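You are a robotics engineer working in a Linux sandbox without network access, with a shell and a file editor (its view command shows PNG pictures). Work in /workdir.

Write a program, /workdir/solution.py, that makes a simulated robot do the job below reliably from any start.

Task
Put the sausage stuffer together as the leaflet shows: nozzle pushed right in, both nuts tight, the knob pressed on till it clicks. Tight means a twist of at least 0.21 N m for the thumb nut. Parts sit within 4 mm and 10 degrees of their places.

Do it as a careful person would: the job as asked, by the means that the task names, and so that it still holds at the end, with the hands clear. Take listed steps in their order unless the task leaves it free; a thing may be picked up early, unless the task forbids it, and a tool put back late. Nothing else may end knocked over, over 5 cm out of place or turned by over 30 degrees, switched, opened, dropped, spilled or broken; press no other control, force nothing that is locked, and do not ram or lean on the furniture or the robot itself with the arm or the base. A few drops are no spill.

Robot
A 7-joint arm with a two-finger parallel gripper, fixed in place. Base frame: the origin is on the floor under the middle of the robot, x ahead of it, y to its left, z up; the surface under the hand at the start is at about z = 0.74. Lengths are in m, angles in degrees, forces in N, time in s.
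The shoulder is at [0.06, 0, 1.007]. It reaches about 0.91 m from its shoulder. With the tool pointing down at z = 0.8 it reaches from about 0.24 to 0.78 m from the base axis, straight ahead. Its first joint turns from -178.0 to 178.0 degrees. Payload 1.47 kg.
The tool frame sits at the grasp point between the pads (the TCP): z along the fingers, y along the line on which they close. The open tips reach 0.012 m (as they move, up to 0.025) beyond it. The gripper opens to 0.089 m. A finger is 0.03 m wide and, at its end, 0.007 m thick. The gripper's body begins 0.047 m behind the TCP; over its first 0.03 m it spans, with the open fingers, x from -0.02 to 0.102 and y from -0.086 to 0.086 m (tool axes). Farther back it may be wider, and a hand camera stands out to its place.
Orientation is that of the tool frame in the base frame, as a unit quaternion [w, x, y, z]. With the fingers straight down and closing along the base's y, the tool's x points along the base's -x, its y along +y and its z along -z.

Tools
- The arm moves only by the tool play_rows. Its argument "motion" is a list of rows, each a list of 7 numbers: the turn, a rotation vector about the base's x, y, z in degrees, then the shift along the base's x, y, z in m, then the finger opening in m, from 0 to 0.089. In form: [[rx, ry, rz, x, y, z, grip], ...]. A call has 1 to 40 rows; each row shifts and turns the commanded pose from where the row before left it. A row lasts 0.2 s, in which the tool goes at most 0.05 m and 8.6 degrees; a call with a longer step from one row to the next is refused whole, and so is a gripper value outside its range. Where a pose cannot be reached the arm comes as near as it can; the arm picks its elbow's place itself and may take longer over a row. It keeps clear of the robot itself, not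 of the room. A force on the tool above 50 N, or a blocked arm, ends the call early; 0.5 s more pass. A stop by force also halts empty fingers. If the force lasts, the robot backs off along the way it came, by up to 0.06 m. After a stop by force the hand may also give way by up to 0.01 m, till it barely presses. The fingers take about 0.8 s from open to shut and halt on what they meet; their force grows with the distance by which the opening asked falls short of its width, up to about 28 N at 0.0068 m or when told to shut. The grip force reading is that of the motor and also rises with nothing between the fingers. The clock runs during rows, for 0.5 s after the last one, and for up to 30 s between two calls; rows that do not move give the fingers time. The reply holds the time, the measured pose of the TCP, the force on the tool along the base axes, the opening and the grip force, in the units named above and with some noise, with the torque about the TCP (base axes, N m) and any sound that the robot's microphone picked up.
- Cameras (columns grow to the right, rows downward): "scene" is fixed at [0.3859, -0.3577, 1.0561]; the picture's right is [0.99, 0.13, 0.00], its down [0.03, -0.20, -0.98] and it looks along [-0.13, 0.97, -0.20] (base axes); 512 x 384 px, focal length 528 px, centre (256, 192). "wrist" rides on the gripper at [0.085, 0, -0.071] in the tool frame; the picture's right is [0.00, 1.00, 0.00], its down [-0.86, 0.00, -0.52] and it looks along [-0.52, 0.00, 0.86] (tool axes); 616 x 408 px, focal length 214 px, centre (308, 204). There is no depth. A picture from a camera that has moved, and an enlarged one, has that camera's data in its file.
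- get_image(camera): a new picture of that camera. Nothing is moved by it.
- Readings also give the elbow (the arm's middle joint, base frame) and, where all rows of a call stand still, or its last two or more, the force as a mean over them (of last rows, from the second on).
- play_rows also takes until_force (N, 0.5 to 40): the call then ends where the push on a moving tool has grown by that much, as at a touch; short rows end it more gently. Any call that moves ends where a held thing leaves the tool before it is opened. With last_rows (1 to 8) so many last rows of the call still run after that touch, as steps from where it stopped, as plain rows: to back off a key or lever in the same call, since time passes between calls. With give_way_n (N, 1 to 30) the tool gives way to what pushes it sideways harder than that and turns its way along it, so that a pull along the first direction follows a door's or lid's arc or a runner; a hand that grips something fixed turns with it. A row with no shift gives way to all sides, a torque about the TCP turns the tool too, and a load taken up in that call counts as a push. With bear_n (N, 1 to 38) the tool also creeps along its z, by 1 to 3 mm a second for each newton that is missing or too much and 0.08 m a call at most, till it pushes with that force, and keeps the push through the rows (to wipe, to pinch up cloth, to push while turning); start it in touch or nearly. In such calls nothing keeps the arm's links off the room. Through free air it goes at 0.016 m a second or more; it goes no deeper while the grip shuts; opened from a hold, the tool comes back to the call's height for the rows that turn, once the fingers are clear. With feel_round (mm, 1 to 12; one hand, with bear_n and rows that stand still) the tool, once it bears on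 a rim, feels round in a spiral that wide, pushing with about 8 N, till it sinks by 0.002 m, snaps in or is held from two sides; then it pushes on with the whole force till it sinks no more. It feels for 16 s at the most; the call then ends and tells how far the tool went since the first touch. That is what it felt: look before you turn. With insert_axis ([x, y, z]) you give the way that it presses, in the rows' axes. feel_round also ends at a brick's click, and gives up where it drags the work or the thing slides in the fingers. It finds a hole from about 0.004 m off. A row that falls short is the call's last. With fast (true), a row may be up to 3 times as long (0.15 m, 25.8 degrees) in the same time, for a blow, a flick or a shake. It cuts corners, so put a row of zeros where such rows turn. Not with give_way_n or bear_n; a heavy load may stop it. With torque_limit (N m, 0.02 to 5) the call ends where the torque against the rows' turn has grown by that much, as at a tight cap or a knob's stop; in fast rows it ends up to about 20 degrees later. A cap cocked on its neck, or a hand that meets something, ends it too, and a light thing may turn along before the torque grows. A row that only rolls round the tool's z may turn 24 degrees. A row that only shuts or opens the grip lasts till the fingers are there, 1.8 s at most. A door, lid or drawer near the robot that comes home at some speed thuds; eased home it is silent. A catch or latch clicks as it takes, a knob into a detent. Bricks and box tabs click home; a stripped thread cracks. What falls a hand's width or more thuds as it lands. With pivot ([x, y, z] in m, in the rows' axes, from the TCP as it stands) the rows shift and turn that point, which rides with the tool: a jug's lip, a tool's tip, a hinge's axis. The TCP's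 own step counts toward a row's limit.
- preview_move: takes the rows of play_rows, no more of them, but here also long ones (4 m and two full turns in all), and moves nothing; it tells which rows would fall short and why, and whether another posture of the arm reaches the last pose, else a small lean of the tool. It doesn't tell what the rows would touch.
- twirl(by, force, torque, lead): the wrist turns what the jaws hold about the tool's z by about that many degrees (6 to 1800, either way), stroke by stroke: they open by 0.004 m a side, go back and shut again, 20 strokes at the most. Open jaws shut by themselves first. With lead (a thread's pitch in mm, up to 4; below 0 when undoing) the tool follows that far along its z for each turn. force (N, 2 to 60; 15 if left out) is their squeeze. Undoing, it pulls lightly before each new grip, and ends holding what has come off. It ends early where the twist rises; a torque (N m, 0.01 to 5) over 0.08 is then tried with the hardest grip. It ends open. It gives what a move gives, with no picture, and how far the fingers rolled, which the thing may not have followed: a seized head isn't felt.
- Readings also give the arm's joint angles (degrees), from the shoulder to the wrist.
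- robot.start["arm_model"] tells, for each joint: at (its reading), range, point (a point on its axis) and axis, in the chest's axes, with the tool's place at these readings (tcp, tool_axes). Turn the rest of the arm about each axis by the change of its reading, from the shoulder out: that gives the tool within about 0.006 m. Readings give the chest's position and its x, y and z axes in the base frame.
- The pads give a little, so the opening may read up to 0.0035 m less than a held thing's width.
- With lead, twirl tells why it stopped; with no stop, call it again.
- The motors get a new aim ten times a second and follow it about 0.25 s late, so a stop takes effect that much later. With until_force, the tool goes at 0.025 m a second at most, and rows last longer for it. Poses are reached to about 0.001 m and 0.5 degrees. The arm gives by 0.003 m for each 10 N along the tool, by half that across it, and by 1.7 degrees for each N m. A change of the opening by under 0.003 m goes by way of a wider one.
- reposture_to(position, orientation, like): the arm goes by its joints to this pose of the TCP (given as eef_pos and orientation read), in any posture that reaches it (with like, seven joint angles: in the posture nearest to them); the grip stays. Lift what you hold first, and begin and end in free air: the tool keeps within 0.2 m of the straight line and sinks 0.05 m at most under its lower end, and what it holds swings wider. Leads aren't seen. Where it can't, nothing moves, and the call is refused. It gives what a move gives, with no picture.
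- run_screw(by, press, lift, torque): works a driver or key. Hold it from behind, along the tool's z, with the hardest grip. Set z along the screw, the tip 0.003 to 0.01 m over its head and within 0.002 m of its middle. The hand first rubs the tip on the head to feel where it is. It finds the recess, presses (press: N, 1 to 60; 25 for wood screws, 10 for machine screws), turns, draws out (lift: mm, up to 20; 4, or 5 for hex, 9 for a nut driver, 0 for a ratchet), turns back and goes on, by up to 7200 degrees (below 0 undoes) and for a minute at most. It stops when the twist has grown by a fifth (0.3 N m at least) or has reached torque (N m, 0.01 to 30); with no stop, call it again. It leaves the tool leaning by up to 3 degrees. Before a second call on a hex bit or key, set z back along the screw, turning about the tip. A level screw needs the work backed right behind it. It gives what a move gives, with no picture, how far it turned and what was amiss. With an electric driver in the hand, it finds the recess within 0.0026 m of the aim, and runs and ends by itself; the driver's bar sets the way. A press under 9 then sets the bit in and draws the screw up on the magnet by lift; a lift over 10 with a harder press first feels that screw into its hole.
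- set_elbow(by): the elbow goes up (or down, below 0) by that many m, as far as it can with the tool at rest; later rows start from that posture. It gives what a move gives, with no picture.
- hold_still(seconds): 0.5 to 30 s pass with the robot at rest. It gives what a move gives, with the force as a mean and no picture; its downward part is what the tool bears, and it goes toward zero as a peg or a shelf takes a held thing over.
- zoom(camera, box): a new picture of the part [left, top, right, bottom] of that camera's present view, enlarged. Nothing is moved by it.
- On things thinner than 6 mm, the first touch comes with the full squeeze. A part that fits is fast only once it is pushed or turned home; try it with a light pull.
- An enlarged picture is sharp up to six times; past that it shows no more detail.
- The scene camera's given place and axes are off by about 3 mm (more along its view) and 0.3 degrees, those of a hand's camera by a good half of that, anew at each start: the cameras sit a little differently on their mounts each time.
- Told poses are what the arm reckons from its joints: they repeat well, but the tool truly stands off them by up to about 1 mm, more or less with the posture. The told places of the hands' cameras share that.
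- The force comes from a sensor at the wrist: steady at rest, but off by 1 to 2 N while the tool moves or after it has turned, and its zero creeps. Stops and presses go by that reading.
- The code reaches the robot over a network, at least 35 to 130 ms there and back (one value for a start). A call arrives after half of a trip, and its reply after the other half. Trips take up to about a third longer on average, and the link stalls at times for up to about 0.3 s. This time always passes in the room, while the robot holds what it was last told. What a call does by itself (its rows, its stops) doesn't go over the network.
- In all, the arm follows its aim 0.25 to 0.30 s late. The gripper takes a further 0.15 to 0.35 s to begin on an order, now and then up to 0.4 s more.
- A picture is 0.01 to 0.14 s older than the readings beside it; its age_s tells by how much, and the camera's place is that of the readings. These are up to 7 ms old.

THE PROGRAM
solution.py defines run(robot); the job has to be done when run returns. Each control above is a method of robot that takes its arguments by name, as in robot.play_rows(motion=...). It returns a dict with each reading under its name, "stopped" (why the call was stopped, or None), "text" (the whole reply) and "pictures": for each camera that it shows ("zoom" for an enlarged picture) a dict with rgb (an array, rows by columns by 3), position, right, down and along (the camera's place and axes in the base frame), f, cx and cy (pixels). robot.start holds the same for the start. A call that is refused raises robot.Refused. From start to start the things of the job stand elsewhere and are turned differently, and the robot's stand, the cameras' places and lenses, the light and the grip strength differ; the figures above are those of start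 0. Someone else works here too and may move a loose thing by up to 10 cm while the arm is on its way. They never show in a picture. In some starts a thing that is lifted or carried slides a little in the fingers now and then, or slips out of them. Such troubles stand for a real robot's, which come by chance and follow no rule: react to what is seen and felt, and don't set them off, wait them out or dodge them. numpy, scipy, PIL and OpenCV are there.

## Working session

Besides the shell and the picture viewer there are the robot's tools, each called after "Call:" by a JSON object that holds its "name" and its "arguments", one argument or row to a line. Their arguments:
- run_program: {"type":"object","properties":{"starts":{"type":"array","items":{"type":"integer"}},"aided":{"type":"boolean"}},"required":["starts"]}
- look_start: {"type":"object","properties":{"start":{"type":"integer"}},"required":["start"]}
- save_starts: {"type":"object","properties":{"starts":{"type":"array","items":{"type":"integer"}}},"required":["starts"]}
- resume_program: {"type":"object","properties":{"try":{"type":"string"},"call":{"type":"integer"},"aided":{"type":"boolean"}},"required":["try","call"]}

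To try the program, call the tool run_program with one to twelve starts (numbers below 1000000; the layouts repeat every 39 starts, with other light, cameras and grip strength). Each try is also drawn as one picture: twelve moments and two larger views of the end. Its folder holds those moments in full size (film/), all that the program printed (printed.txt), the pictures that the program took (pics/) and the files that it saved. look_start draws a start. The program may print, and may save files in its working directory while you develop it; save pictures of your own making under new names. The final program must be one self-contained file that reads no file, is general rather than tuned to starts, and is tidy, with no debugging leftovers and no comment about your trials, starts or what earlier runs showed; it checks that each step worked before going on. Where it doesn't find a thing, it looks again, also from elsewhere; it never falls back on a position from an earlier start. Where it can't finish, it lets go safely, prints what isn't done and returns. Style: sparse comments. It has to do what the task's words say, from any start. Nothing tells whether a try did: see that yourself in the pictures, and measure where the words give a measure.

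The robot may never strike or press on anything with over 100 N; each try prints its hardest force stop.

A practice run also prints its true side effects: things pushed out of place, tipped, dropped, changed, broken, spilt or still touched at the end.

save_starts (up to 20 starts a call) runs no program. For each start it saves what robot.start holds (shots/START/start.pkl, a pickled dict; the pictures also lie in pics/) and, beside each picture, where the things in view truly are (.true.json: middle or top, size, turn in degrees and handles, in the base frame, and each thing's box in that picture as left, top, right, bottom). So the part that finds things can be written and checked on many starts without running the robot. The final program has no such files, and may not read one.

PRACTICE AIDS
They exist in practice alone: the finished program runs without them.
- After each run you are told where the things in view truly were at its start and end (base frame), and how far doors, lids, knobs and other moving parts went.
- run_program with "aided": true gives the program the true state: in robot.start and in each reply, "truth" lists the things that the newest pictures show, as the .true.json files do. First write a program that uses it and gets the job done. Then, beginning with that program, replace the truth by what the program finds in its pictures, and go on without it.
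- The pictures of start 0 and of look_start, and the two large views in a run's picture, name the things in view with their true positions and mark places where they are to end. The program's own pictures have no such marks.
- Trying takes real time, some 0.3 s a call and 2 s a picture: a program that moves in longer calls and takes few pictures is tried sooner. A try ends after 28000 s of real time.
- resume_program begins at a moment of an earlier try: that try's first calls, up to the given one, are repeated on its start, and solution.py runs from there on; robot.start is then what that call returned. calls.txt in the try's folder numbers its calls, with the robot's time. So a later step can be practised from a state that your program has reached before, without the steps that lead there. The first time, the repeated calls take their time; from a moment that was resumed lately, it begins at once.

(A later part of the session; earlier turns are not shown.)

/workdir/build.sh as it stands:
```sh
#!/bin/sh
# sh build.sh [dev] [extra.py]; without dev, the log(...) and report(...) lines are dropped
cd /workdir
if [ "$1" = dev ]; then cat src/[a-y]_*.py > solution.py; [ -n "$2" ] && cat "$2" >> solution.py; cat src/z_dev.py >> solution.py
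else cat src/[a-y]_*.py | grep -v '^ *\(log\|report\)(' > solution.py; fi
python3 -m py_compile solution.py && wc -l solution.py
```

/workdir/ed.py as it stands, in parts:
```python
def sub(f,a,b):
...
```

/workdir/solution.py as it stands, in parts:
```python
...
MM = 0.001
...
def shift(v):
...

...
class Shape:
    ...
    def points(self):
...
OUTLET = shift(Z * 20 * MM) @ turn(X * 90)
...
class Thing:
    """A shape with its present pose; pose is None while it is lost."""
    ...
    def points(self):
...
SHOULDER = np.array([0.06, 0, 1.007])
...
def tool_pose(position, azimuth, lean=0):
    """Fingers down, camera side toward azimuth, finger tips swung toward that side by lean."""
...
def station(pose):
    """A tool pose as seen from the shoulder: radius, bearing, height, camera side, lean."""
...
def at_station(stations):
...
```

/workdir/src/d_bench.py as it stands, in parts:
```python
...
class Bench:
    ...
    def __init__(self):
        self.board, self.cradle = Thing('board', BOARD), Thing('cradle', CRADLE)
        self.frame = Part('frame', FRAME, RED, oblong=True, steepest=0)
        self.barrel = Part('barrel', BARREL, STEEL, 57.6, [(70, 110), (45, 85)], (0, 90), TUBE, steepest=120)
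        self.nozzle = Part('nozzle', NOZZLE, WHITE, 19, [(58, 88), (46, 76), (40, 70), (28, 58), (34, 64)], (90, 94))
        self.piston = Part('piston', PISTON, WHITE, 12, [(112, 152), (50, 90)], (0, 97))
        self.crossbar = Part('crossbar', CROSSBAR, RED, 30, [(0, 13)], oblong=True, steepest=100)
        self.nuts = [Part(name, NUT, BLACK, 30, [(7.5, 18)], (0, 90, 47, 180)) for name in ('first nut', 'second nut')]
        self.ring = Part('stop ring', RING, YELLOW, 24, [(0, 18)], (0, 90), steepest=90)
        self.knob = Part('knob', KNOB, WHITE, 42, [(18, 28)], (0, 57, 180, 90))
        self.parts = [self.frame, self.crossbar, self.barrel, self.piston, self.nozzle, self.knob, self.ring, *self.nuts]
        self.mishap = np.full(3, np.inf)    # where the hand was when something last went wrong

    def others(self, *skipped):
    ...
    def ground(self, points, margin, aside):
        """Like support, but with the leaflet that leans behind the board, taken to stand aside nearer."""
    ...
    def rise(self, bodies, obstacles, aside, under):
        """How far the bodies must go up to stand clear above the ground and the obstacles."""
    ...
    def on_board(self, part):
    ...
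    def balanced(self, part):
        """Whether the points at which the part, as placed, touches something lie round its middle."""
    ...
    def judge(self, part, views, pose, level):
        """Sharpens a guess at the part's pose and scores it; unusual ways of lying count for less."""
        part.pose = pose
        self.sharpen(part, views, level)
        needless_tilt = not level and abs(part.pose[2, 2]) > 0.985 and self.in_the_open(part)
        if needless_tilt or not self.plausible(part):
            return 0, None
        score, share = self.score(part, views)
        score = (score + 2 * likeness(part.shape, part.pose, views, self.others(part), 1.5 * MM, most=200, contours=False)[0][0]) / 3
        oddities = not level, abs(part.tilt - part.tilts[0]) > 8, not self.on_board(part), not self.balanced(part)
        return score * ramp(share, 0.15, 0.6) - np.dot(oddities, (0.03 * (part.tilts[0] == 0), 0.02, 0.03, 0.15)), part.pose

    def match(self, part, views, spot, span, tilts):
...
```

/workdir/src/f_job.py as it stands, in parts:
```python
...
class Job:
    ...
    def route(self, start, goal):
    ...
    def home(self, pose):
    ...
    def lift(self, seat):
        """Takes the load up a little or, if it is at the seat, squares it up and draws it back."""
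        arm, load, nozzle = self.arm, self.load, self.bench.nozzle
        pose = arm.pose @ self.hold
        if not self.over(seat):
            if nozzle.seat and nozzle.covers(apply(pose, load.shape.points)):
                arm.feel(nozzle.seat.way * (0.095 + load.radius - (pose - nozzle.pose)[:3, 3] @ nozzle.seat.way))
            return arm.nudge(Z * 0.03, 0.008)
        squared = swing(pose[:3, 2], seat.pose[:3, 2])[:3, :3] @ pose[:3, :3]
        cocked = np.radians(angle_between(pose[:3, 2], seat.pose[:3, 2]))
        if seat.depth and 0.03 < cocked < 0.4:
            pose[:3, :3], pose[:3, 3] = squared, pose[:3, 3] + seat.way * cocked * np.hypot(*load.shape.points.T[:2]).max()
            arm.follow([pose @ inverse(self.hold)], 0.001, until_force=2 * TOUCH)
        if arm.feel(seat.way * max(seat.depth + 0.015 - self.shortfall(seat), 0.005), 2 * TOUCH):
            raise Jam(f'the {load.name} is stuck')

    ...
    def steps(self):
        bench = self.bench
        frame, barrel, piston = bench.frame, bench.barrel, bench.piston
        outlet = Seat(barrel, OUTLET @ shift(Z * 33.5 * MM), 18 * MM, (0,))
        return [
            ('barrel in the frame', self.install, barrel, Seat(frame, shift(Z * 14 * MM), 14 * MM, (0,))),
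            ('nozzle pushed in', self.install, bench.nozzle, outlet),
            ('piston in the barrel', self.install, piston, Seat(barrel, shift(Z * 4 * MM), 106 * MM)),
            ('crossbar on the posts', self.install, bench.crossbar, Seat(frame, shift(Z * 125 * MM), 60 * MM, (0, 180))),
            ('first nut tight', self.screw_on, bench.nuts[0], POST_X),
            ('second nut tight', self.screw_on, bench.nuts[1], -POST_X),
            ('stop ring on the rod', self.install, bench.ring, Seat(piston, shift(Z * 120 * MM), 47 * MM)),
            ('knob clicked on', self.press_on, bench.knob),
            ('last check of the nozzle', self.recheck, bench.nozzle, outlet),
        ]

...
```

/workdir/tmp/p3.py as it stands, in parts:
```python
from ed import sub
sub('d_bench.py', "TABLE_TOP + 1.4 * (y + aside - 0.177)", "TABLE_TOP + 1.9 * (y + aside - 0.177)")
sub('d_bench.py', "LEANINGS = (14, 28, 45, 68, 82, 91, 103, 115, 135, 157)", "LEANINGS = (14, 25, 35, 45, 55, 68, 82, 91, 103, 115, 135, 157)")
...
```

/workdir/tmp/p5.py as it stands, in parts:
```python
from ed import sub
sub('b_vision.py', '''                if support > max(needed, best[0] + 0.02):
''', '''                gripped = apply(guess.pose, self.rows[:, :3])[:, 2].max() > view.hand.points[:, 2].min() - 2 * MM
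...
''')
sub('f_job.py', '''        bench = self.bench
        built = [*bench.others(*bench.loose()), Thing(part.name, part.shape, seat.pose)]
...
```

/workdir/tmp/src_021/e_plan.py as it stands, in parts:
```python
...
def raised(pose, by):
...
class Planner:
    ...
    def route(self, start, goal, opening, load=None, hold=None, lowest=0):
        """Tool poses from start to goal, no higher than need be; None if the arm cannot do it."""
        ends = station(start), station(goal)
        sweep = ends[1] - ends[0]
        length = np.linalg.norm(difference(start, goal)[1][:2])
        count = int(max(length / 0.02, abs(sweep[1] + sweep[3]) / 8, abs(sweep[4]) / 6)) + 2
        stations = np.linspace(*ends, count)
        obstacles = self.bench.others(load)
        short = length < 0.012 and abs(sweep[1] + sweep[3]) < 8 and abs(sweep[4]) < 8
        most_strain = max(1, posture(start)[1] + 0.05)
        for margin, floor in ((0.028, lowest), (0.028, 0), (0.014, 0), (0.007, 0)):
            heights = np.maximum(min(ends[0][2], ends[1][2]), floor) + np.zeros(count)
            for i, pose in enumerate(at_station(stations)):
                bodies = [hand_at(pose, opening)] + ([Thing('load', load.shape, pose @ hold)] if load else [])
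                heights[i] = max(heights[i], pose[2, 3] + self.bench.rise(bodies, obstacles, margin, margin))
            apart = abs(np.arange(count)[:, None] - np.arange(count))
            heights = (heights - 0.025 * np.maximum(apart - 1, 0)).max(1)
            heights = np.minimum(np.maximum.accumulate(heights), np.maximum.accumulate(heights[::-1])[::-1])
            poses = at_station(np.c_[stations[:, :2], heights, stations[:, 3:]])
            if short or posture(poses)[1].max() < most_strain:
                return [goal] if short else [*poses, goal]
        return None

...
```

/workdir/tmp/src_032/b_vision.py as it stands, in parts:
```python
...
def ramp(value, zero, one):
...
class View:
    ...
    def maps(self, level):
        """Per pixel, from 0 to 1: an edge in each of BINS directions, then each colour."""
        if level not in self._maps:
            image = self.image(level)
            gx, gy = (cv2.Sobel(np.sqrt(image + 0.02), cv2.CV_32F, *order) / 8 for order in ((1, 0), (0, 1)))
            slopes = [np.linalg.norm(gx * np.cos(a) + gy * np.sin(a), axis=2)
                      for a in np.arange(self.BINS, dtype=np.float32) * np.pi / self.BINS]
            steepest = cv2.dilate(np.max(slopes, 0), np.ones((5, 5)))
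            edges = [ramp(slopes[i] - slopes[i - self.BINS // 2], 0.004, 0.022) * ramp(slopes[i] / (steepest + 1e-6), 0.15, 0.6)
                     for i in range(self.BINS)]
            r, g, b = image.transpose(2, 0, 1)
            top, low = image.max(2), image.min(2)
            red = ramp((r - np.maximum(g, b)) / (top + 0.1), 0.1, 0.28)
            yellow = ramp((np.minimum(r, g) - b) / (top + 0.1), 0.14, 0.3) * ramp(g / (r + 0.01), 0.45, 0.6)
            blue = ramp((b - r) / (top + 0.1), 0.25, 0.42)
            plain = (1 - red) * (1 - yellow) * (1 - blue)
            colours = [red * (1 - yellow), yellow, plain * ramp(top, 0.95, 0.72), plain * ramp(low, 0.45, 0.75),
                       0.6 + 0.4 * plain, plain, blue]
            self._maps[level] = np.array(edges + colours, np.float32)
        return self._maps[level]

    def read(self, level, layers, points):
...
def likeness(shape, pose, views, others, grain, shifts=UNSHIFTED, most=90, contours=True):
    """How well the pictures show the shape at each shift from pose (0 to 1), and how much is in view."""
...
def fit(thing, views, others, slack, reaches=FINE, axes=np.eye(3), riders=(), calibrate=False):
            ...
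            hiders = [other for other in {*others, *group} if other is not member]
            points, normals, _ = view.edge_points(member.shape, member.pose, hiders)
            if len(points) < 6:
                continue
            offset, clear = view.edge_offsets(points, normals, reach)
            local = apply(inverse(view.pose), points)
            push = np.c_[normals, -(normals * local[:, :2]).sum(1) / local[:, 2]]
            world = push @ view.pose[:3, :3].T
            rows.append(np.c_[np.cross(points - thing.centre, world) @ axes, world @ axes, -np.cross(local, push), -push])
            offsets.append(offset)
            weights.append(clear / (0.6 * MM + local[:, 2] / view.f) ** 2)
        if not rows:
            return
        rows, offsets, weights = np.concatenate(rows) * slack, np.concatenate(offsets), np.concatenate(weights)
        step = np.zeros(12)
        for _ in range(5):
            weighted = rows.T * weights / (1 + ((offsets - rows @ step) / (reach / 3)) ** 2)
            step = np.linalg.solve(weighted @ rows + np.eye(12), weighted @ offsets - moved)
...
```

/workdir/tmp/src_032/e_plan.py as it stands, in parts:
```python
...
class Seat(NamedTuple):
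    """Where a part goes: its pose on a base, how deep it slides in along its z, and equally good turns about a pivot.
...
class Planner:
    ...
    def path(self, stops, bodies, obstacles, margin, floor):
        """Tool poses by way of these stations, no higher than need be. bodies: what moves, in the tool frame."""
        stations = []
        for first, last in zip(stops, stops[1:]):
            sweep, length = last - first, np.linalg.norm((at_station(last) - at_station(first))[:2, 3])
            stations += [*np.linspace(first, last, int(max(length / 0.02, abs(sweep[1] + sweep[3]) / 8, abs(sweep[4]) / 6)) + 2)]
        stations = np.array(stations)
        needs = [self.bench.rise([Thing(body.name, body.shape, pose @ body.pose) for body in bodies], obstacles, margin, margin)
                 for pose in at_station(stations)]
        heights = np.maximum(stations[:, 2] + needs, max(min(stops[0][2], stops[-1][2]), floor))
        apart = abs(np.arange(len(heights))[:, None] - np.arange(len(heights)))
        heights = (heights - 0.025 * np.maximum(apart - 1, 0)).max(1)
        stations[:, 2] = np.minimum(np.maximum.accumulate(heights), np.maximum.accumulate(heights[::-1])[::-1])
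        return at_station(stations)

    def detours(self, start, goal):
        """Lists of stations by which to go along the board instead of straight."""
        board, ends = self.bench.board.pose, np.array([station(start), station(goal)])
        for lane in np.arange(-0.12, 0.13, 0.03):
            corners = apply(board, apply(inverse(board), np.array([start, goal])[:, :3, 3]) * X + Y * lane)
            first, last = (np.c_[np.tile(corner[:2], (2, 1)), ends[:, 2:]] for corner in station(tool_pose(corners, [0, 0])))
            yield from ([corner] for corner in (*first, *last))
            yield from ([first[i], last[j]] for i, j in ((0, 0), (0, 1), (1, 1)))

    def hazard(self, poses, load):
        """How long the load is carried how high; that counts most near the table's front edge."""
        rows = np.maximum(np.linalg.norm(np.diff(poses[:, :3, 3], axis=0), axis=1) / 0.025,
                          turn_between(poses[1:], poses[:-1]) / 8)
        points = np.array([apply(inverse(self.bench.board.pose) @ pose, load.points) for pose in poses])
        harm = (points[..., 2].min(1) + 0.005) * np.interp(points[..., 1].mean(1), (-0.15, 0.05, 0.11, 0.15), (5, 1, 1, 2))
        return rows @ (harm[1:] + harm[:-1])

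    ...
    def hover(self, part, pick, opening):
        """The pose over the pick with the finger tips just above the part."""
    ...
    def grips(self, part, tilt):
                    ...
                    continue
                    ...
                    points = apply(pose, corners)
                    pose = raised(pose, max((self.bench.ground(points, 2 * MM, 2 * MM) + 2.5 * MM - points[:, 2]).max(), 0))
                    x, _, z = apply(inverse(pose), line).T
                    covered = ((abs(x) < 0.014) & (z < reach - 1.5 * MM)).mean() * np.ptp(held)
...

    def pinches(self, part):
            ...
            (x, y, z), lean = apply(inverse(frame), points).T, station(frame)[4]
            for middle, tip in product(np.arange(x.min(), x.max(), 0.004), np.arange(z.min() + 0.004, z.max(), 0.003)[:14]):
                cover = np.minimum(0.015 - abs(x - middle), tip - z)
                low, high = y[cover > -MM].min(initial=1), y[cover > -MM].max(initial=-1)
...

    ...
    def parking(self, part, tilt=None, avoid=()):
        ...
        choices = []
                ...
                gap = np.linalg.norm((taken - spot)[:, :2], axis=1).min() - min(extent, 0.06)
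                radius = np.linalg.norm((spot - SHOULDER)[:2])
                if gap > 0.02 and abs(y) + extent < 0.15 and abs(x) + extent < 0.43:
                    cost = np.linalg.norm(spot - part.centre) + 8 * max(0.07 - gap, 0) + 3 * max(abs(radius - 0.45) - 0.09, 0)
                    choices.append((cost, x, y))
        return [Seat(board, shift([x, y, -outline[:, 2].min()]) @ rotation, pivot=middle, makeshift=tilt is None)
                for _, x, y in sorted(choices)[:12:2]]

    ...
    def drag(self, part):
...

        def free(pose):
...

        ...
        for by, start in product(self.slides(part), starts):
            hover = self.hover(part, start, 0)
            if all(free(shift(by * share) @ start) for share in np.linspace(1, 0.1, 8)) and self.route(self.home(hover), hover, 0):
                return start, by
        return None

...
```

```bash
cd /workdir; export OMP_NUM_THREADS=1 PYTHONPATH=.:$PYTHONPATH; python3 - <<'E'
from ed import sub
sub('b_vision.py', """            edges = [ramp(slopes[i] - slopes[i - self.BINS // 2], 0.004, 0.022) * ramp(slopes[i] / (steepest + 1e-6), 0.15, 0.6)
                     for i in range(self.BINS)]
""","""            edges = [ramp(slope - slopes[i - self.BINS // 2], 0.004, 0.022) * ramp(slope / (steepest + 1e-6), 0.15, 0.6)
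                     for i, slope in enumerate(slopes)]
""")
sub('b_vision.py', """            rows.append(np.c_[np.cross(points - thing.centre, world) @ axes, world @ axes, -np.cross(local, push), -push])
""","""            lever = np.cross(points - thing.centre, world)
            rows.append(np.c_[lever @ axes, world @ axes, -np.cross(local, push), -push])
""")
sub('d_bench.py', """        self.parts = [self.frame, self.crossbar, self.barrel, self.piston, self.nozzle, self.knob, self.ring, *self.nuts]
""","""        self.parts = [self.frame, self.crossbar, self.barrel, self.piston, self.nozzle, self.knob, self.ring]
        self.parts += self.nuts
""")
sub('d_bench.py', """        score = (score + 2 * likeness(part.shape, part.pose, views, self.others(part), 1.5 * MM, most=200, contours=False)[0][0]) / 3
        oddities = not level, abs(part.tilt - part.tilts[0]) > 8, not self.on_board(part), not self.balanced(part)
        return score * ramp(share, 0.15, 0.6) - np.dot(oddities, (0.03 * (part.tilts[0] == 0), 0.02, 0.03, 0.15)), part.pose
""","""        detail = likeness(part.shape, part.pose, views, self.others(part), 1.5 * MM, most=200, contours=False)[0][0]
        oddities = not level, abs(part.tilt - part.tilts[0]) > 8, not self.on_board(part), not self.balanced(part)
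        doubt = np.dot(oddities, (0.03 * (part.tilts[0] == 0), 0.02, 0.03, 0.15))
        return (score + 2 * detail) / 3 * ramp(share, 0.15, 0.6) - doubt, part.pose
""")
sub('e_plan.py', """            stations += [*np.linspace(first, last, int(max(length / 0.02, abs(sweep[1] + sweep[3]) / 8, abs(sweep[4]) / 6)) + 2)]
        stations = np.array(stations)
        needs = [self.bench.rise([Thing(body.name, body.shape, pose @ body.pose) for body in bodies], obstacles, margin, margin)
                 for pose in at_station(stations)]
""","""            count = int(max(length / 0.02, abs(sweep[1] + sweep[3]) / 8, abs(sweep[4]) / 6)) + 2
            stations += [*np.linspace(first, last, count)]
        stations = np.array(stations)
        placed = ([Thing(body.name, body.shape, pose @ body.pose) for body in bodies] for pose in at_station(stations))
        needs = [self.bench.rise(things, obstacles, margin, margin) for things in placed]
""")
sub('e_plan.py', """            first, last = (np.c_[np.tile(corner[:2], (2, 1)), ends[:, 2:]] for corner in station(tool_pose(corners, [0, 0])))
""","""            corners = station(tool_pose(corners, [0, 0]))
            first, last = (np.c_[np.tile(corner[:2], (2, 1)), ends[:, 2:]] for corner in corners)
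""")
sub('e_plan.py', """        harm = (points[..., 2].min(1) + 0.005) * np.interp(points[..., 1].mean(1), (-0.15, 0.05, 0.11, 0.15), (5, 1, 1, 2))
""","""        nearness = np.interp(points[..., 1].mean(1), (-0.15, 0.05, 0.11, 0.15), (5, 1, 1, 2))
        harm = (points[..., 2].min(1) + 0.005) * nearness
""")
sub('e_plan.py', """                    pose = raised(pose, max((self.bench.ground(points, 2 * MM, 2 * MM) + 2.5 * MM - points[:, 2]).max(), 0))
""","""                    floor = self.bench.ground(points, 2 * MM, 2 * MM) + 2.5 * MM
                    pose = raised(pose, (floor - points[:, 2]).max(initial=0))
""")
sub('e_plan.py', """            for middle, tip in product(np.arange(x.min(), x.max(), 0.004), np.arange(z.min() + 0.004, z.max(), 0.003)[:14]):
""","""            tips = np.arange(z.min() + 0.004, z.max(), 0.003)[:14]
            for middle, tip in product(np.arange(x.min(), x.max(), 0.004), tips):
""")
sub('e_plan.py', """                radius = np.linalg.norm((spot - SHOULDER)[:2])
                if gap > 0.02 and abs(y) + extent < 0.15 and abs(x) + extent < 0.43:
                    cost = np.linalg.norm(spot - part.centre) + 8 * max(0.07 - gap, 0) + 3 * max(abs(radius - 0.45) - 0.09, 0)
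                    choices.append((cost, x, y))
""","""                stretch = max(abs(np.linalg.norm((spot - SHOULDER)[:2]) - 0.45) - 0.09, 0)
                if gap > 0.02 and abs(y) + extent < 0.15 and abs(x) + extent < 0.43:
                    choices.append((np.linalg.norm(spot - part.centre) + 8 * max(0.07 - gap, 0) + 3 * stretch, x, y))
""")
sub('e_plan.py', """            hover = self.hover(part, start, 0)
            if all(free(shift(by * share) @ start) for share in np.linspace(1, 0.1, 8)) and self.route(self.home(hover), hover, 0):
""","""            hover, way = self.hover(part, start, 0), (shift(by * share) @ start for share in np.linspace(1, 0.1, 8))
            if all(map(free, way)) and self.route(self.home(hover), hover, 0):
""")
sub('f_job.py', """            pose[:3, :3], pose[:3, 3] = squared, pose[:3, 3] + seat.way * cocked * np.hypot(*load.shape.points.T[:2]).max()
""","""            pose[:3, :3] = squared
            pose[:3, 3] += seat.way * cocked * np.hypot(*load.shape.points.T[:2]).max()
""")
sub('f_job.py', """        outlet = Seat(barrel, OUTLET @ shift(Z * 33.5 * MM), 18 * MM, (0,))
""","""        outlet = Seat(barrel, OUTLET @ shift(Z * 33.5 * MM), 18 * MM, (0,))
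        shoulders = Seat(frame, shift(Z * 125 * MM), 60 * MM, (0, 180))
""")
sub('f_job.py', "bench.crossbar, Seat(frame, shift(Z * 125 * MM), 60 * MM, (0, 180))),","bench.crossbar, shoulders),")
E
sh build.sh; awk 'length>120 {print FNR": "$0}' solution.py
python3 - <<'E'
# crude unused-name check
import ast,re,collections
s=open('/workdir/solution.py').read(); t=ast.parse(s)
cnt=collections.Counter(re.findall(r'[A-Za-z_]\w*',s))
for n in ast.walk(t):
    if isinstance(n,(ast.FunctionDef,ast.ClassDef)) and cnt[n.name]==1: print('unused def',n.name)
    if isinstance(n,ast.FunctionDef):
        st={x.id for x in ast.walk(n) if isinstance(x,ast.Name) and isinstance(x.ctx,ast.Store)}|{a.arg for a in n.args.args}
        ld={x.id for x in ast.walk(n) if isinstance(x,ast.Name) and isinstance(x.ctx,ast.Load)}
        u=st-ld-{'_','self','_eye'}
        if u: print(n.name,u)
for n in t.body:
    if isinstance(n,ast.Assign):
        for x in ast.walk(n):
            if isinstance(x,ast.Name) and isinstance(x.ctx,ast.Store) and cnt[x.id]==1: print('unused const',x.id)
E
grep -n "\.name" solution.py | wc -l; python3 t_plan.py 2>&1 | tail -3; sh build.sh dev; cp -r src tmp/src_033
```

```text
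1888 solution.py
unused def run
19
1950 solution.py
```

Call:
{"name": "run_program", "arguments": {
  "starts": [129,133,135,136,138,139,140,141,142,156,157,158],
  "aided": true
}}

```text
start 129: the program ran to its end; ended at 896 s after 252 calls; force stops 0; side effects: none; picture: runs/033_start129/film.png
truly, at the start (base frame, m): stuffer barrel middle [0.308, -0.003, 0.809], turned -162.0 degrees; stuffer nozzle middle [0.436, 0.31, 0.771], turned -90.0 degrees; stuffer piston middle [0.315, -0.118, 0.837], turned -109.0 degrees; stuffer crossbar middle [0.513, -0.213, 0.76], turned 174.0 degrees; stop ring middle [0.306, 0.219, 0.763], turned 159.0 degrees; thumb nut middle [0.379, -0.13, 0.763], turned -176.0 degrees; thumb nut middle [0.314, -0.185, 0.763], turned 155.0 degrees; palm knob middle [0.353, -0.259, 0.771], turned 116.0 degrees; stuffer frame middle [0.48, 0.04, 0.83], turned -90.0 degrees; sausage stuffer leaflet middle [0.72, 0.04, 0.873], turned -90.0 degrees; long blue board middle [0.45, 0.04, 0.756], turned -90.0 degrees
truly, at the end (base frame, m): stuffer barrel middle [0.469, 0.04, 0.823], turned -89.0 degrees; stuffer nozzle middle [0.402, 0.038, 0.784], turned -87.0 degrees; stuffer piston middle [0.481, 0.04, 0.856], turned -78.0 degrees; stuffer crossbar middle [0.48, 0.04, 0.885], turned -90.0 degrees; stop ring middle [0.481, 0.04, 0.901], turned 117.0 degrees; thumb nut middle [0.48, -0.024, 0.901], turned 172.0 degrees; thumb nut middle [0.48, 0.104, 0.901], turned -178.0 degrees; palm knob middle [0.48, 0.04, 0.943], turned 162.0 degrees; stuffer frame middle [0.48, 0.04, 0.83], turned -90.0 degrees; long blue board middle [0.45, 0.04, 0.756], turned -90.0 degrees; sausage stuffer leaflet middle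 [0.72, 0.04, 0.873], turned -90.0 degrees
The stuffer is put together.

start 133: the program ran to its end; ended at 913 s after 282 calls; force stops 0; side effects: none; picture: runs/033_start133/film.png
truly, at the start (base frame, m): stuffer barrel middle [0.301, 0.217, 0.809], turned -158.0 degrees; stuffer nozzle middle [0.436, 0.41, 0.771], turned -90.0 degrees; stuffer piston middle [0.477, -0.061, 0.837], turned -2.0 degrees; stuffer crossbar middle [0.558, -0.136, 0.76], turned 164.0 degrees; stop ring middle [0.401, 0.196, 0.763], turned -50.0 degrees; thumb nut middle [0.378, 0.023, 0.763], turned 83.0 degrees; thumb nut middle [0.303, -0.029, 0.763], turned 64.0 degrees; palm knob middle [0.347, -0.208, 0.771], turned 162.0 degrees; stuffer frame middle [0.48, 0.14, 0.83], turned -90.0 degrees; long blue board middle [0.45, 0.14, 0.756], turned -90.0 degrees; sausage stuffer leaflet middle [0.727, 0.133, 0.873], turned -90.0 degrees
truly, at the end (base frame, m): stuffer barrel middle [0.468, 0.14, 0.823], turned -92.0 degrees; stuffer nozzle middle [0.402, 0.142, 0.784], turned -90.0 degrees; stuffer piston middle [0.479, 0.14, 0.856], turned 28.0 degrees; stuffer crossbar middle [0.479, 0.141, 0.885], turned -90.0 degrees; stop ring middle [0.48, 0.14, 0.901], turned -66.0 degrees; thumb nut middle [0.48, 0.076, 0.901], turned 64.0 degrees; thumb nut middle [0.48, 0.204, 0.901], turned 65.0 degrees; palm knob middle [0.479, 0.14, 0.943], turned -129.0 degrees; stuffer frame middle [0.48, 0.14, 0.83], turned -90.0 degrees; long blue board middle [0.45, 0.14, 0.756], turned -90.0 degrees; sausage stuffer leaflet middle [0.727, 0.133, 0.873], turned -90.0 degrees
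trying again: the part slipped out of the fingers
The stuffer is put together.

start 135: the program ran to its end; ended at 965 s after 318 calls; force stops 0; side effects: none; picture: runs/033_start135/film.png
truly, at the start (base frame, m): stuffer barrel middle [0.34, 0.17, 0.809], turned -154.0 degrees; stuffer nozzle middle [0.436, 0.46, 0.771], turned -90.0 degrees; stuffer piston middle [0.571, 0.042, 0.837], turned -90.0 degrees; stuffer crossbar middle [0.506, -0.081, 0.76], turned 66.0 degrees; stop ring middle [0.496, 0.074, 0.763], turned -8.0 degrees; thumb nut middle [0.358, 0.045, 0.763], turned 149.0 degrees; thumb nut middle [0.285, -0.014, 0.754], turned 102.0 degrees; palm knob middle [0.312, -0.086, 0.771], turned 57.0 degrees; stuffer frame middle [0.48, 0.19, 0.83], turned -90.0 degrees; long blue board middle [0.45, 0.19, 0.756], turned -90.0 degrees
truly, at the end (base frame, m): stuffer barrel middle [0.468, 0.19, 0.823], turned -90.0 degrees; stuffer nozzle middle [0.402, 0.189, 0.784], turned -88.0 degrees; stuffer piston middle [0.48, 0.189, 0.856], turned -150.0 degrees; stuffer crossbar middle [0.479, 0.189, 0.885], turned 90.0 degrees; stop ring middle [0.48, 0.189, 0.901], turned 22.0 degrees; thumb nut middle [0.48, 0.126, 0.901], turned 127.0 degrees; thumb nut middle [0.48, 0.254, 0.901], turned 92.0 degrees; palm knob middle [0.48, 0.189, 0.943], turned 105.0 degrees; stuffer frame middle [0.48, 0.19, 0.83], turned -90.0 degrees; long blue board middle [0.45, 0.19, 0.756], turned -90.0 degrees; sausage stuffer leaflet middle [0.728, 0.191, 0.873], turned -90.0 degrees
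trying again: the part slipped out of the fingers
The stuffer is put together.

start 136: the program ran to its end; ended at 846 s after 239 calls; force stops 0; side effects: none; picture: runs/033_start136/film.png
truly, at the start (base frame, m): stuffer barrel middle [0.272, 0.213, 0.809], turned -168.0 degrees; stuffer nozzle middle [0.386, 0.41, 0.771], turned -90.0 degrees; stuffer piston middle [0.381, -0.24, 0.837], turned -136.0 degrees; stuffer crossbar middle [0.272, 0.068, 0.76], turned -95.0 degrees; stop ring middle [0.42, 0.311, 0.763], turned 28.0 degrees; thumb nut middle [0.337, 0.074, 0.763], turned -173.0 degrees; thumb nut middle [0.254, -0.083, 0.763], turned -145.0 degrees; palm knob middle [0.257, -0.163, 0.771], turned -88.0 degrees; stuffer frame middle [0.43, 0.14, 0.83], turned -90.0 degrees; long blue board middle [0.4, 0.14, 0.756], turned -90.0 degrees; sausage stuffer leaflet middle [0.672, 0.086, 0.873], turned -90.0 degrees
truly, at the end (base frame, m): stuffer barrel middle [0.418, 0.14, 0.823], turned -90.0 degrees; stuffer nozzle middle [0.353, 0.14, 0.784], turned -89.0 degrees; stuffer piston middle [0.43, 0.14, 0.856], turned -77.0 degrees; stuffer crossbar middle [0.429, 0.14, 0.885], turned -90.0 degrees; stop ring middle [0.43, 0.14, 0.901], turned 13.0 degrees; thumb nut middle [0.43, 0.076, 0.901], turned 46.0 degrees; thumb nut middle [0.43, 0.204, 0.901], turned -114.0 degrees; palm knob middle [0.43, 0.14, 0.943], turned -28.0 degrees; stuffer frame middle [0.43, 0.14, 0.83], turned -90.0 degrees; long blue board middle [0.4, 0.14, 0.756], turned -90.0 degrees; sausage stuffer leaflet middle [0.672, 0.086, 0.873], turned -90.0 degrees
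The stuffer is put together.

start 138: the program ran to its end; ended at 889 s after 272 calls; force stops 0; side effects: none; picture: runs/033_start138/film.png
truly, at the start (base frame, m): stuffer barrel middle [0.344, 0.175, 0.809], turned 17.0 degrees; stuffer nozzle middle [0.436, 0.31, 0.771], turned -90.0 degrees; stuffer piston middle [0.576, -0.091, 0.837], turned -63.0 degrees; stuffer crossbar middle [0.378, 0.028, 0.76], turned 84.0 degrees; stop ring middle [0.586, -0.001, 0.763], turned -131.0 degrees; thumb nut middle [0.401, -0.175, 0.763], turned 164.0 degrees; thumb nut middle [0.324, -0.229, 0.763], turned -77.0 degrees; palm knob middle [0.399, -0.299, 0.771], turned 101.0 degrees; stuffer frame middle [0.48, 0.04, 0.83], turned -90.0 degrees; long blue board middle [0.45, 0.04, 0.756], turned -90.0 degrees; sausage stuffer leaflet middle [0.733, 0.008, 0.873], turned -90.0 degrees
truly, at the end (base frame, m): stuffer barrel middle [0.468, 0.04, 0.823], turned -89.0 degrees; stuffer nozzle middle [0.402, 0.039, 0.784], turned -88.0 degrees; stuffer piston middle [0.48, 0.04, 0.856], turned -48.0 degrees; stuffer crossbar middle [0.48, 0.04, 0.885], turned 90.0 degrees; stop ring middle [0.48, 0.041, 0.901], turned -115.0 degrees; thumb nut middle [0.48, -0.024, 0.901], turned 165.0 degrees; thumb nut middle [0.48, 0.104, 0.901], turned -35.0 degrees; palm knob middle [0.48, 0.04, 0.943], turned 146.0 degrees; stuffer frame middle [0.48, 0.04, 0.83], turned -90.0 degrees; long blue board middle [0.45, 0.04, 0.756], turned -90.0 degrees; sausage stuffer leaflet middle [0.733, 0.008, 0.873], turned -90.0 degrees
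trying again: the crossbar is out of the fingers
The stuffer is put together.

start 139: the program ran to its end; ended at 949 s after 284 calls; force stops 0; side effects: none; picture: runs/033_start139/film.png
truly, at the start (base frame, m): stuffer barrel middle [0.24, 0.643, 0.809], turned -20.0 degrees; stuffer nozzle middle [0.089, 0.669, 0.771], turned -45.0 degrees; stuffer piston middle [0.309, 0.272, 0.837], turned -153.0 degrees; stuffer crossbar middle [0.206, 0.424, 0.76], turned -22.0 degrees; stop ring middle [0.04, 0.541, 0.763], turned -155.0 degrees; thumb nut middle [0.4, 0.262, 0.763], turned -71.0 degrees; thumb nut middle [0.448, 0.202, 0.763], turned -63.0 degrees; palm knob middle [0.495, 0.157, 0.771], turned 134.0 degrees; stuffer frame middle [0.311, 0.509, 0.83], turned -45.0 degrees; long blue board middle [0.29, 0.488, 0.756], turned -45.0 degrees; sausage stuffer leaflet middle [0.481, 0.679, 0.873], turned -45.0 degrees
truly, at the end (base frame, m): stuffer barrel middle [0.303, 0.501, 0.823], turned -45.0 degrees; stuffer nozzle middle [0.256, 0.454, 0.784], turned -44.0 degrees; stuffer piston middle [0.312, 0.51, 0.856], turned -138.0 degrees; stuffer crossbar middle [0.312, 0.509, 0.885], turned -45.0 degrees; stop ring middle [0.312, 0.51, 0.901], turned 174.0 degrees; thumb nut middle [0.266, 0.554, 0.901], turned -60.0 degrees; thumb nut middle [0.356, 0.464, 0.901], turned -26.0 degrees; palm knob middle [0.312, 0.51, 0.943], turned 179.0 degrees; stuffer frame middle [0.311, 0.509, 0.83], turned -45.0 degrees; long blue board middle [0.29, 0.488, 0.756], turned -45.0 degrees; sausage stuffer leaflet middle [0.481, 0.679, 0.873], turned -45.0 degrees
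trying again: the part slipped out of the fingers
The stuffer is put together.

start 140: the program ran to its end; ended at 893 s after 278 calls; force stops 0; side effects: none; picture: runs/033_start140/film.png
truly, at the start (base frame, m): stuffer barrel middle [0.24, 0.572, 0.809], turned -20.0 degrees; stuffer nozzle middle [0.089, 0.598, 0.771], turned -45.0 degrees; stuffer piston middle [0.395, 0.139, 0.837], turned 150.0 degrees; stuffer crossbar middle [0.559, 0.237, 0.76], turned 53.0 degrees; stop ring middle [0.404, 0.462, 0.763], turned 34.0 degrees; thumb nut middle [0.32, 0.234, 0.763], turned 63.0 degrees; thumb nut middle [0.387, 0.263, 0.763], turned 22.0 degrees; palm knob middle [0.434, 0.071, 0.771], turned -146.0 degrees; long blue board middle [0.29, 0.417, 0.756], turned -45.0 degrees; stuffer frame middle [0.311, 0.438, 0.83], turned -45.0 degrees
truly, at the end (base frame, m): stuffer barrel middle [0.303, 0.43, 0.823], turned -45.0 degrees; stuffer nozzle middle [0.256, 0.383, 0.784], turned -44.0 degrees; stuffer piston middle [0.311, 0.438, 0.856], turned -165.0 degrees; stuffer crossbar middle [0.311, 0.438, 0.885], turned 135.0 degrees; stop ring middle [0.311, 0.438, 0.901], turned 49.0 degrees; thumb nut middle [0.266, 0.483, 0.901], turned 66.0 degrees; thumb nut middle [0.356, 0.393, 0.901], turned 11.0 degrees; palm knob middle [0.311, 0.438, 0.943], turned -101.0 degrees; stuffer frame middle [0.311, 0.438, 0.83], turned -45.0 degrees; long blue board middle [0.29, 0.417, 0.756], turned -45.0 degrees; sausage stuffer leaflet middle [0.481, 0.608, 0.873], turned -45.0 degrees
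trying again: the crossbar is not where it was
The stuffer is put together.

start 141: the program ran to its end; ended at 972 s after 306 calls; force stops 0; side effects: none; picture: runs/033_start141/film.png
truly, at the start (base frame, m): stuffer barrel middle [0.178, 0.348, 0.809], turned 106.0 degrees; stuffer nozzle middle [0.054, 0.634, 0.771], turned -45.0 degrees; stuffer piston middle [0.482, 0.354, 0.837], turned 124.0 degrees; stuffer crossbar middle [0.28, 0.359, 0.76], turned -45.0 degrees; stop ring middle [0.059, 0.448, 0.763], turned -72.0 degrees; thumb nut middle [0.26, 0.272, 0.763], turned 80.0 degrees; thumb nut middle [0.337, 0.165, 0.763], turned -91.0 degrees; palm knob middle [0.47, 0.161, 0.771], turned -159.0 degrees; stuffer frame middle [0.276, 0.474, 0.83], turned -45.0 degrees; long blue board middle [0.255, 0.453, 0.756], turned -45.0 degrees
truly, at the end (base frame, m): stuffer barrel middle [0.268, 0.465, 0.823], turned -45.0 degrees; stuffer nozzle middle [0.221, 0.419, 0.784], turned -44.0 degrees; stuffer piston middle [0.276, 0.474, 0.856], turned 154.0 degrees; stuffer crossbar middle [0.275, 0.473, 0.885], turned -45.0 degrees; stop ring middle [0.276, 0.474, 0.901], turned -103.0 degrees; thumb nut middle [0.321, 0.428, 0.901], turned 66.0 degrees; thumb nut middle [0.23, 0.519, 0.901], turned -70.0 degrees; palm knob middle [0.276, 0.474, 0.943], turned -115.0 degrees; stuffer frame middle [0.276, 0.474, 0.83], turned -45.0 degrees; long blue board middle [0.255, 0.453, 0.756], turned -45.0 degrees; sausage stuffer leaflet middle [0.445, 0.643, 0.873], turned -45.0 degrees
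trying again: the crossbar could not be taken where it lay
trying again: the crossbar is not where it was
The stuffer is put together.

start 142: the program ran to its end; ended at 821 s after 238 calls; force stops 0; side effects: none; picture: runs/033_start142/film.png
truly, at the start (base frame, m): stuffer barrel middle [0.313, 0.431, 0.809], turned -134.0 degrees; stuffer nozzle middle [0.16, 0.74, 0.771], turned -45.0 degrees; stuffer piston middle [0.599, 0.309, 0.837], turned 176.0 degrees; stuffer crossbar middle [0.607, 0.454, 0.76], turned 37.0 degrees; stop ring middle [0.252, 0.549, 0.763], turned -78.0 degrees; thumb nut middle [0.449, 0.378, 0.763], turned -100.0 degrees; thumb nut middle [0.428, 0.333, 0.763], turned -45.0 degrees; palm knob middle [0.494, 0.252, 0.771], turned 9.0 degrees
truly, at the end (base frame, m): stuffer barrel middle [0.374, 0.572, 0.823], turned -46.0 degrees; stuffer nozzle middle [0.327, 0.526, 0.784], turned -45.0 degrees; stuffer piston middle [0.382, 0.579, 0.856], turned -155.0 degrees; stuffer crossbar middle [0.382, 0.579, 0.885], turned 135.0 degrees; stop ring middle [0.382, 0.58, 0.901], turned -108.0 degrees; thumb nut middle [0.427, 0.534, 0.901], turned -106.0 degrees; thumb nut middle [0.337, 0.625, 0.901], turned -11.0 degrees; palm knob middle [0.382, 0.579, 0.943], turned 38.0 degrees; stuffer frame middle [0.382, 0.58, 0.83], turned -45.0 degrees; long blue board middle [0.361, 0.559, 0.756], turned -45.0 degrees; sausage stuffer leaflet middle [0.551, 0.749, 0.873], turned -45.0 degrees
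The stuffer is put together.

start 156: the program ran to its end; ended at 994 s after 316 calls; force stops 0; side effects: none; picture: runs/033_start156/film.png
truly, at the start (base frame, m): stuffer barrel middle [0.275, 0.678, 0.809], turned -20.0 degrees; stuffer nozzle middle [0.125, 0.704, 0.771], turned -45.0 degrees; stuffer piston middle [0.237, 0.469, 0.837], turned 75.0 degrees; stuffer crossbar middle [0.481, 0.413, 0.76], turned 149.0 degrees; stop ring middle [0.271, 0.383, 0.763], turned 6.0 degrees; thumb nut middle [0.345, 0.41, 0.763], turned 86.0 degrees; thumb nut middle [0.326, 0.283, 0.754], turned -45.0 degrees; palm knob middle [0.431, 0.236, 0.771], turned 105.0 degrees; stuffer frame middle [0.346, 0.544, 0.83], turned -45.0 degrees; long blue board middle [0.325, 0.523, 0.756], turned -45.0 degrees
truly, at the end (base frame, m): stuffer barrel middle [0.338, 0.537, 0.823], turned -45.0 degrees; stuffer nozzle middle [0.293, 0.49, 0.784], turned -43.0 degrees; stuffer piston middle [0.348, 0.545, 0.856], turned 60.0 degrees; stuffer crossbar middle [0.347, 0.544, 0.885], turned 135.0 degrees; stop ring middle [0.347, 0.545, 0.901], turned 6.0 degrees; thumb nut middle [0.392, 0.499, 0.901], turned 80.0 degrees; thumb nut middle [0.301, 0.59, 0.901], turned 10.0 degrees; palm knob middle [0.348, 0.545, 0.943], turned 135.0 degrees; stuffer frame middle [0.347, 0.544, 0.83], turned -45.0 degrees; long blue board middle [0.325, 0.523, 0.756], turned -45.0 degrees; sausage stuffer leaflet middle [0.529, 0.71, 0.873], turned -43.0 degrees
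trying again: the first nut is not where it was
trying again: the second nut could not be taken where it lay
The stuffer is put together.

start 157: the program ran to its end; ended at 920 s after 274 calls; force stops 0; side effects: none; picture: runs/033_start157/film.png
truly, at the start (base frame, m): stuffer barrel middle [0.31, 0.241, 0.809], turned 145.0 degrees; stuffer nozzle middle [0.436, 0.36, 0.771], turned -90.0 degrees; stuffer piston middle [0.372, 0.113, 0.837], turned 61.0 degrees; stuffer crossbar middle [0.535, -0.161, 0.76], turned 132.0 degrees; stop ring middle [0.28, 0.089, 0.749], turned 159.0 degrees; thumb nut middle [0.416, -0.033, 0.763], turned -112.0 degrees; thumb nut middle [0.377, -0.092, 0.763], turned 38.0 degrees; palm knob middle [0.316, -0.261, 0.771], turned 83.0 degrees; stuffer frame middle [0.48, 0.09, 0.83], turned -90.0 degrees; long blue board middle [0.45, 0.09, 0.756], turned -90.0 degrees; sausage stuffer leaflet middle [0.727, 0.074, 0.873], turned -89.0 degrees
truly, at the end (base frame, m): stuffer barrel middle [0.468, 0.091, 0.823], turned -91.0 degrees; stuffer nozzle middle [0.403, 0.091, 0.784], turned -89.0 degrees; stuffer piston middle [0.48, 0.09, 0.856], turned 61.0 degrees; stuffer crossbar middle [0.48, 0.091, 0.885], turned 90.0 degrees; stop ring middle [0.479, 0.09, 0.901], turned 159.0 degrees; thumb nut middle [0.48, 0.154, 0.901], turned -32.0 degrees; thumb nut middle [0.479, 0.026, 0.901], turned 26.0 degrees; palm knob middle [0.48, 0.09, 0.943], turned 142.0 degrees; stuffer frame middle [0.48, 0.09, 0.83], turned -90.0 degrees; long blue board middle [0.45, 0.09, 0.756], turned -90.0 degrees; sausage stuffer leaflet middle [0.727, 0.074, 0.873], turned -89.0 degrees
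The stuffer is put together.

start 158: the program ran to its end; ended at 866 s after 253 calls; force stops 0; side effects: none; picture: runs/033_start158/film.png
truly, at the start (base frame, m): stuffer barrel middle [0.364, 0.25, 0.809], turned -61.0 degrees; stuffer nozzle middle [0.436, 0.46, 0.771], turned -90.0 degrees; stuffer piston middle [0.341, 0.121, 0.837], turned 174.0 degrees; stuffer crossbar middle [0.53, 0.016, 0.76], turned 154.0 degrees; stop ring middle [0.354, 0.326, 0.763], turned -158.0 degrees; thumb nut middle [0.403, 0.066, 0.763], turned -151.0 degrees; thumb nut middle [0.311, -0.009, 0.763], turned 57.0 degrees; palm knob middle [0.348, -0.118, 0.771], turned -175.0 degrees; stuffer frame middle [0.48, 0.19, 0.83], turned -90.0 degrees; long blue board middle [0.45, 0.19, 0.756], turned -90.0 degrees
truly, at the end (base frame, m): stuffer barrel middle [0.468, 0.19, 0.823], turned -90.0 degrees; stuffer nozzle middle [0.402, 0.189, 0.784], turned -88.0 degrees; stuffer piston middle [0.48, 0.19, 0.856], turned -172.0 degrees; stuffer crossbar middle [0.48, 0.19, 0.885], turned -90.0 degrees; stop ring middle [0.48, 0.19, 0.901], turned 172.0 degrees; thumb nut middle [0.48, 0.254, 0.901], turned -144.0 degrees; thumb nut middle [0.48, 0.126, 0.901], turned 46.0 degrees; palm knob middle [0.48, 0.19, 0.943], turned -130.0 degrees; stuffer frame middle [0.48, 0.19, 0.83], turned -90.0 degrees; long blue board middle [0.45, 0.19, 0.756], turned -90.0 degrees; sausage stuffer leaflet middle [0.72, 0.19, 0.873], turned -90.0 degrees
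The stuffer is put together.
```

```bash
cd /workdir; sh build.sh; grep -n "log(\|report(\|truth\|pickle\|open(" solution.py; cp solution.py tmp/final_034.py
```

```text
1888 solution.py
932:    def in_the_open(self, part):
950:        needless_tilt = not level and abs(part.pose[2, 2]) > 0.985 and self.in_the_open(part)
1583:        if not (self.bench.on_board(part) and self.bench.in_the_open(part)) and self.planner.plan(part, seats, arm.aim):
```

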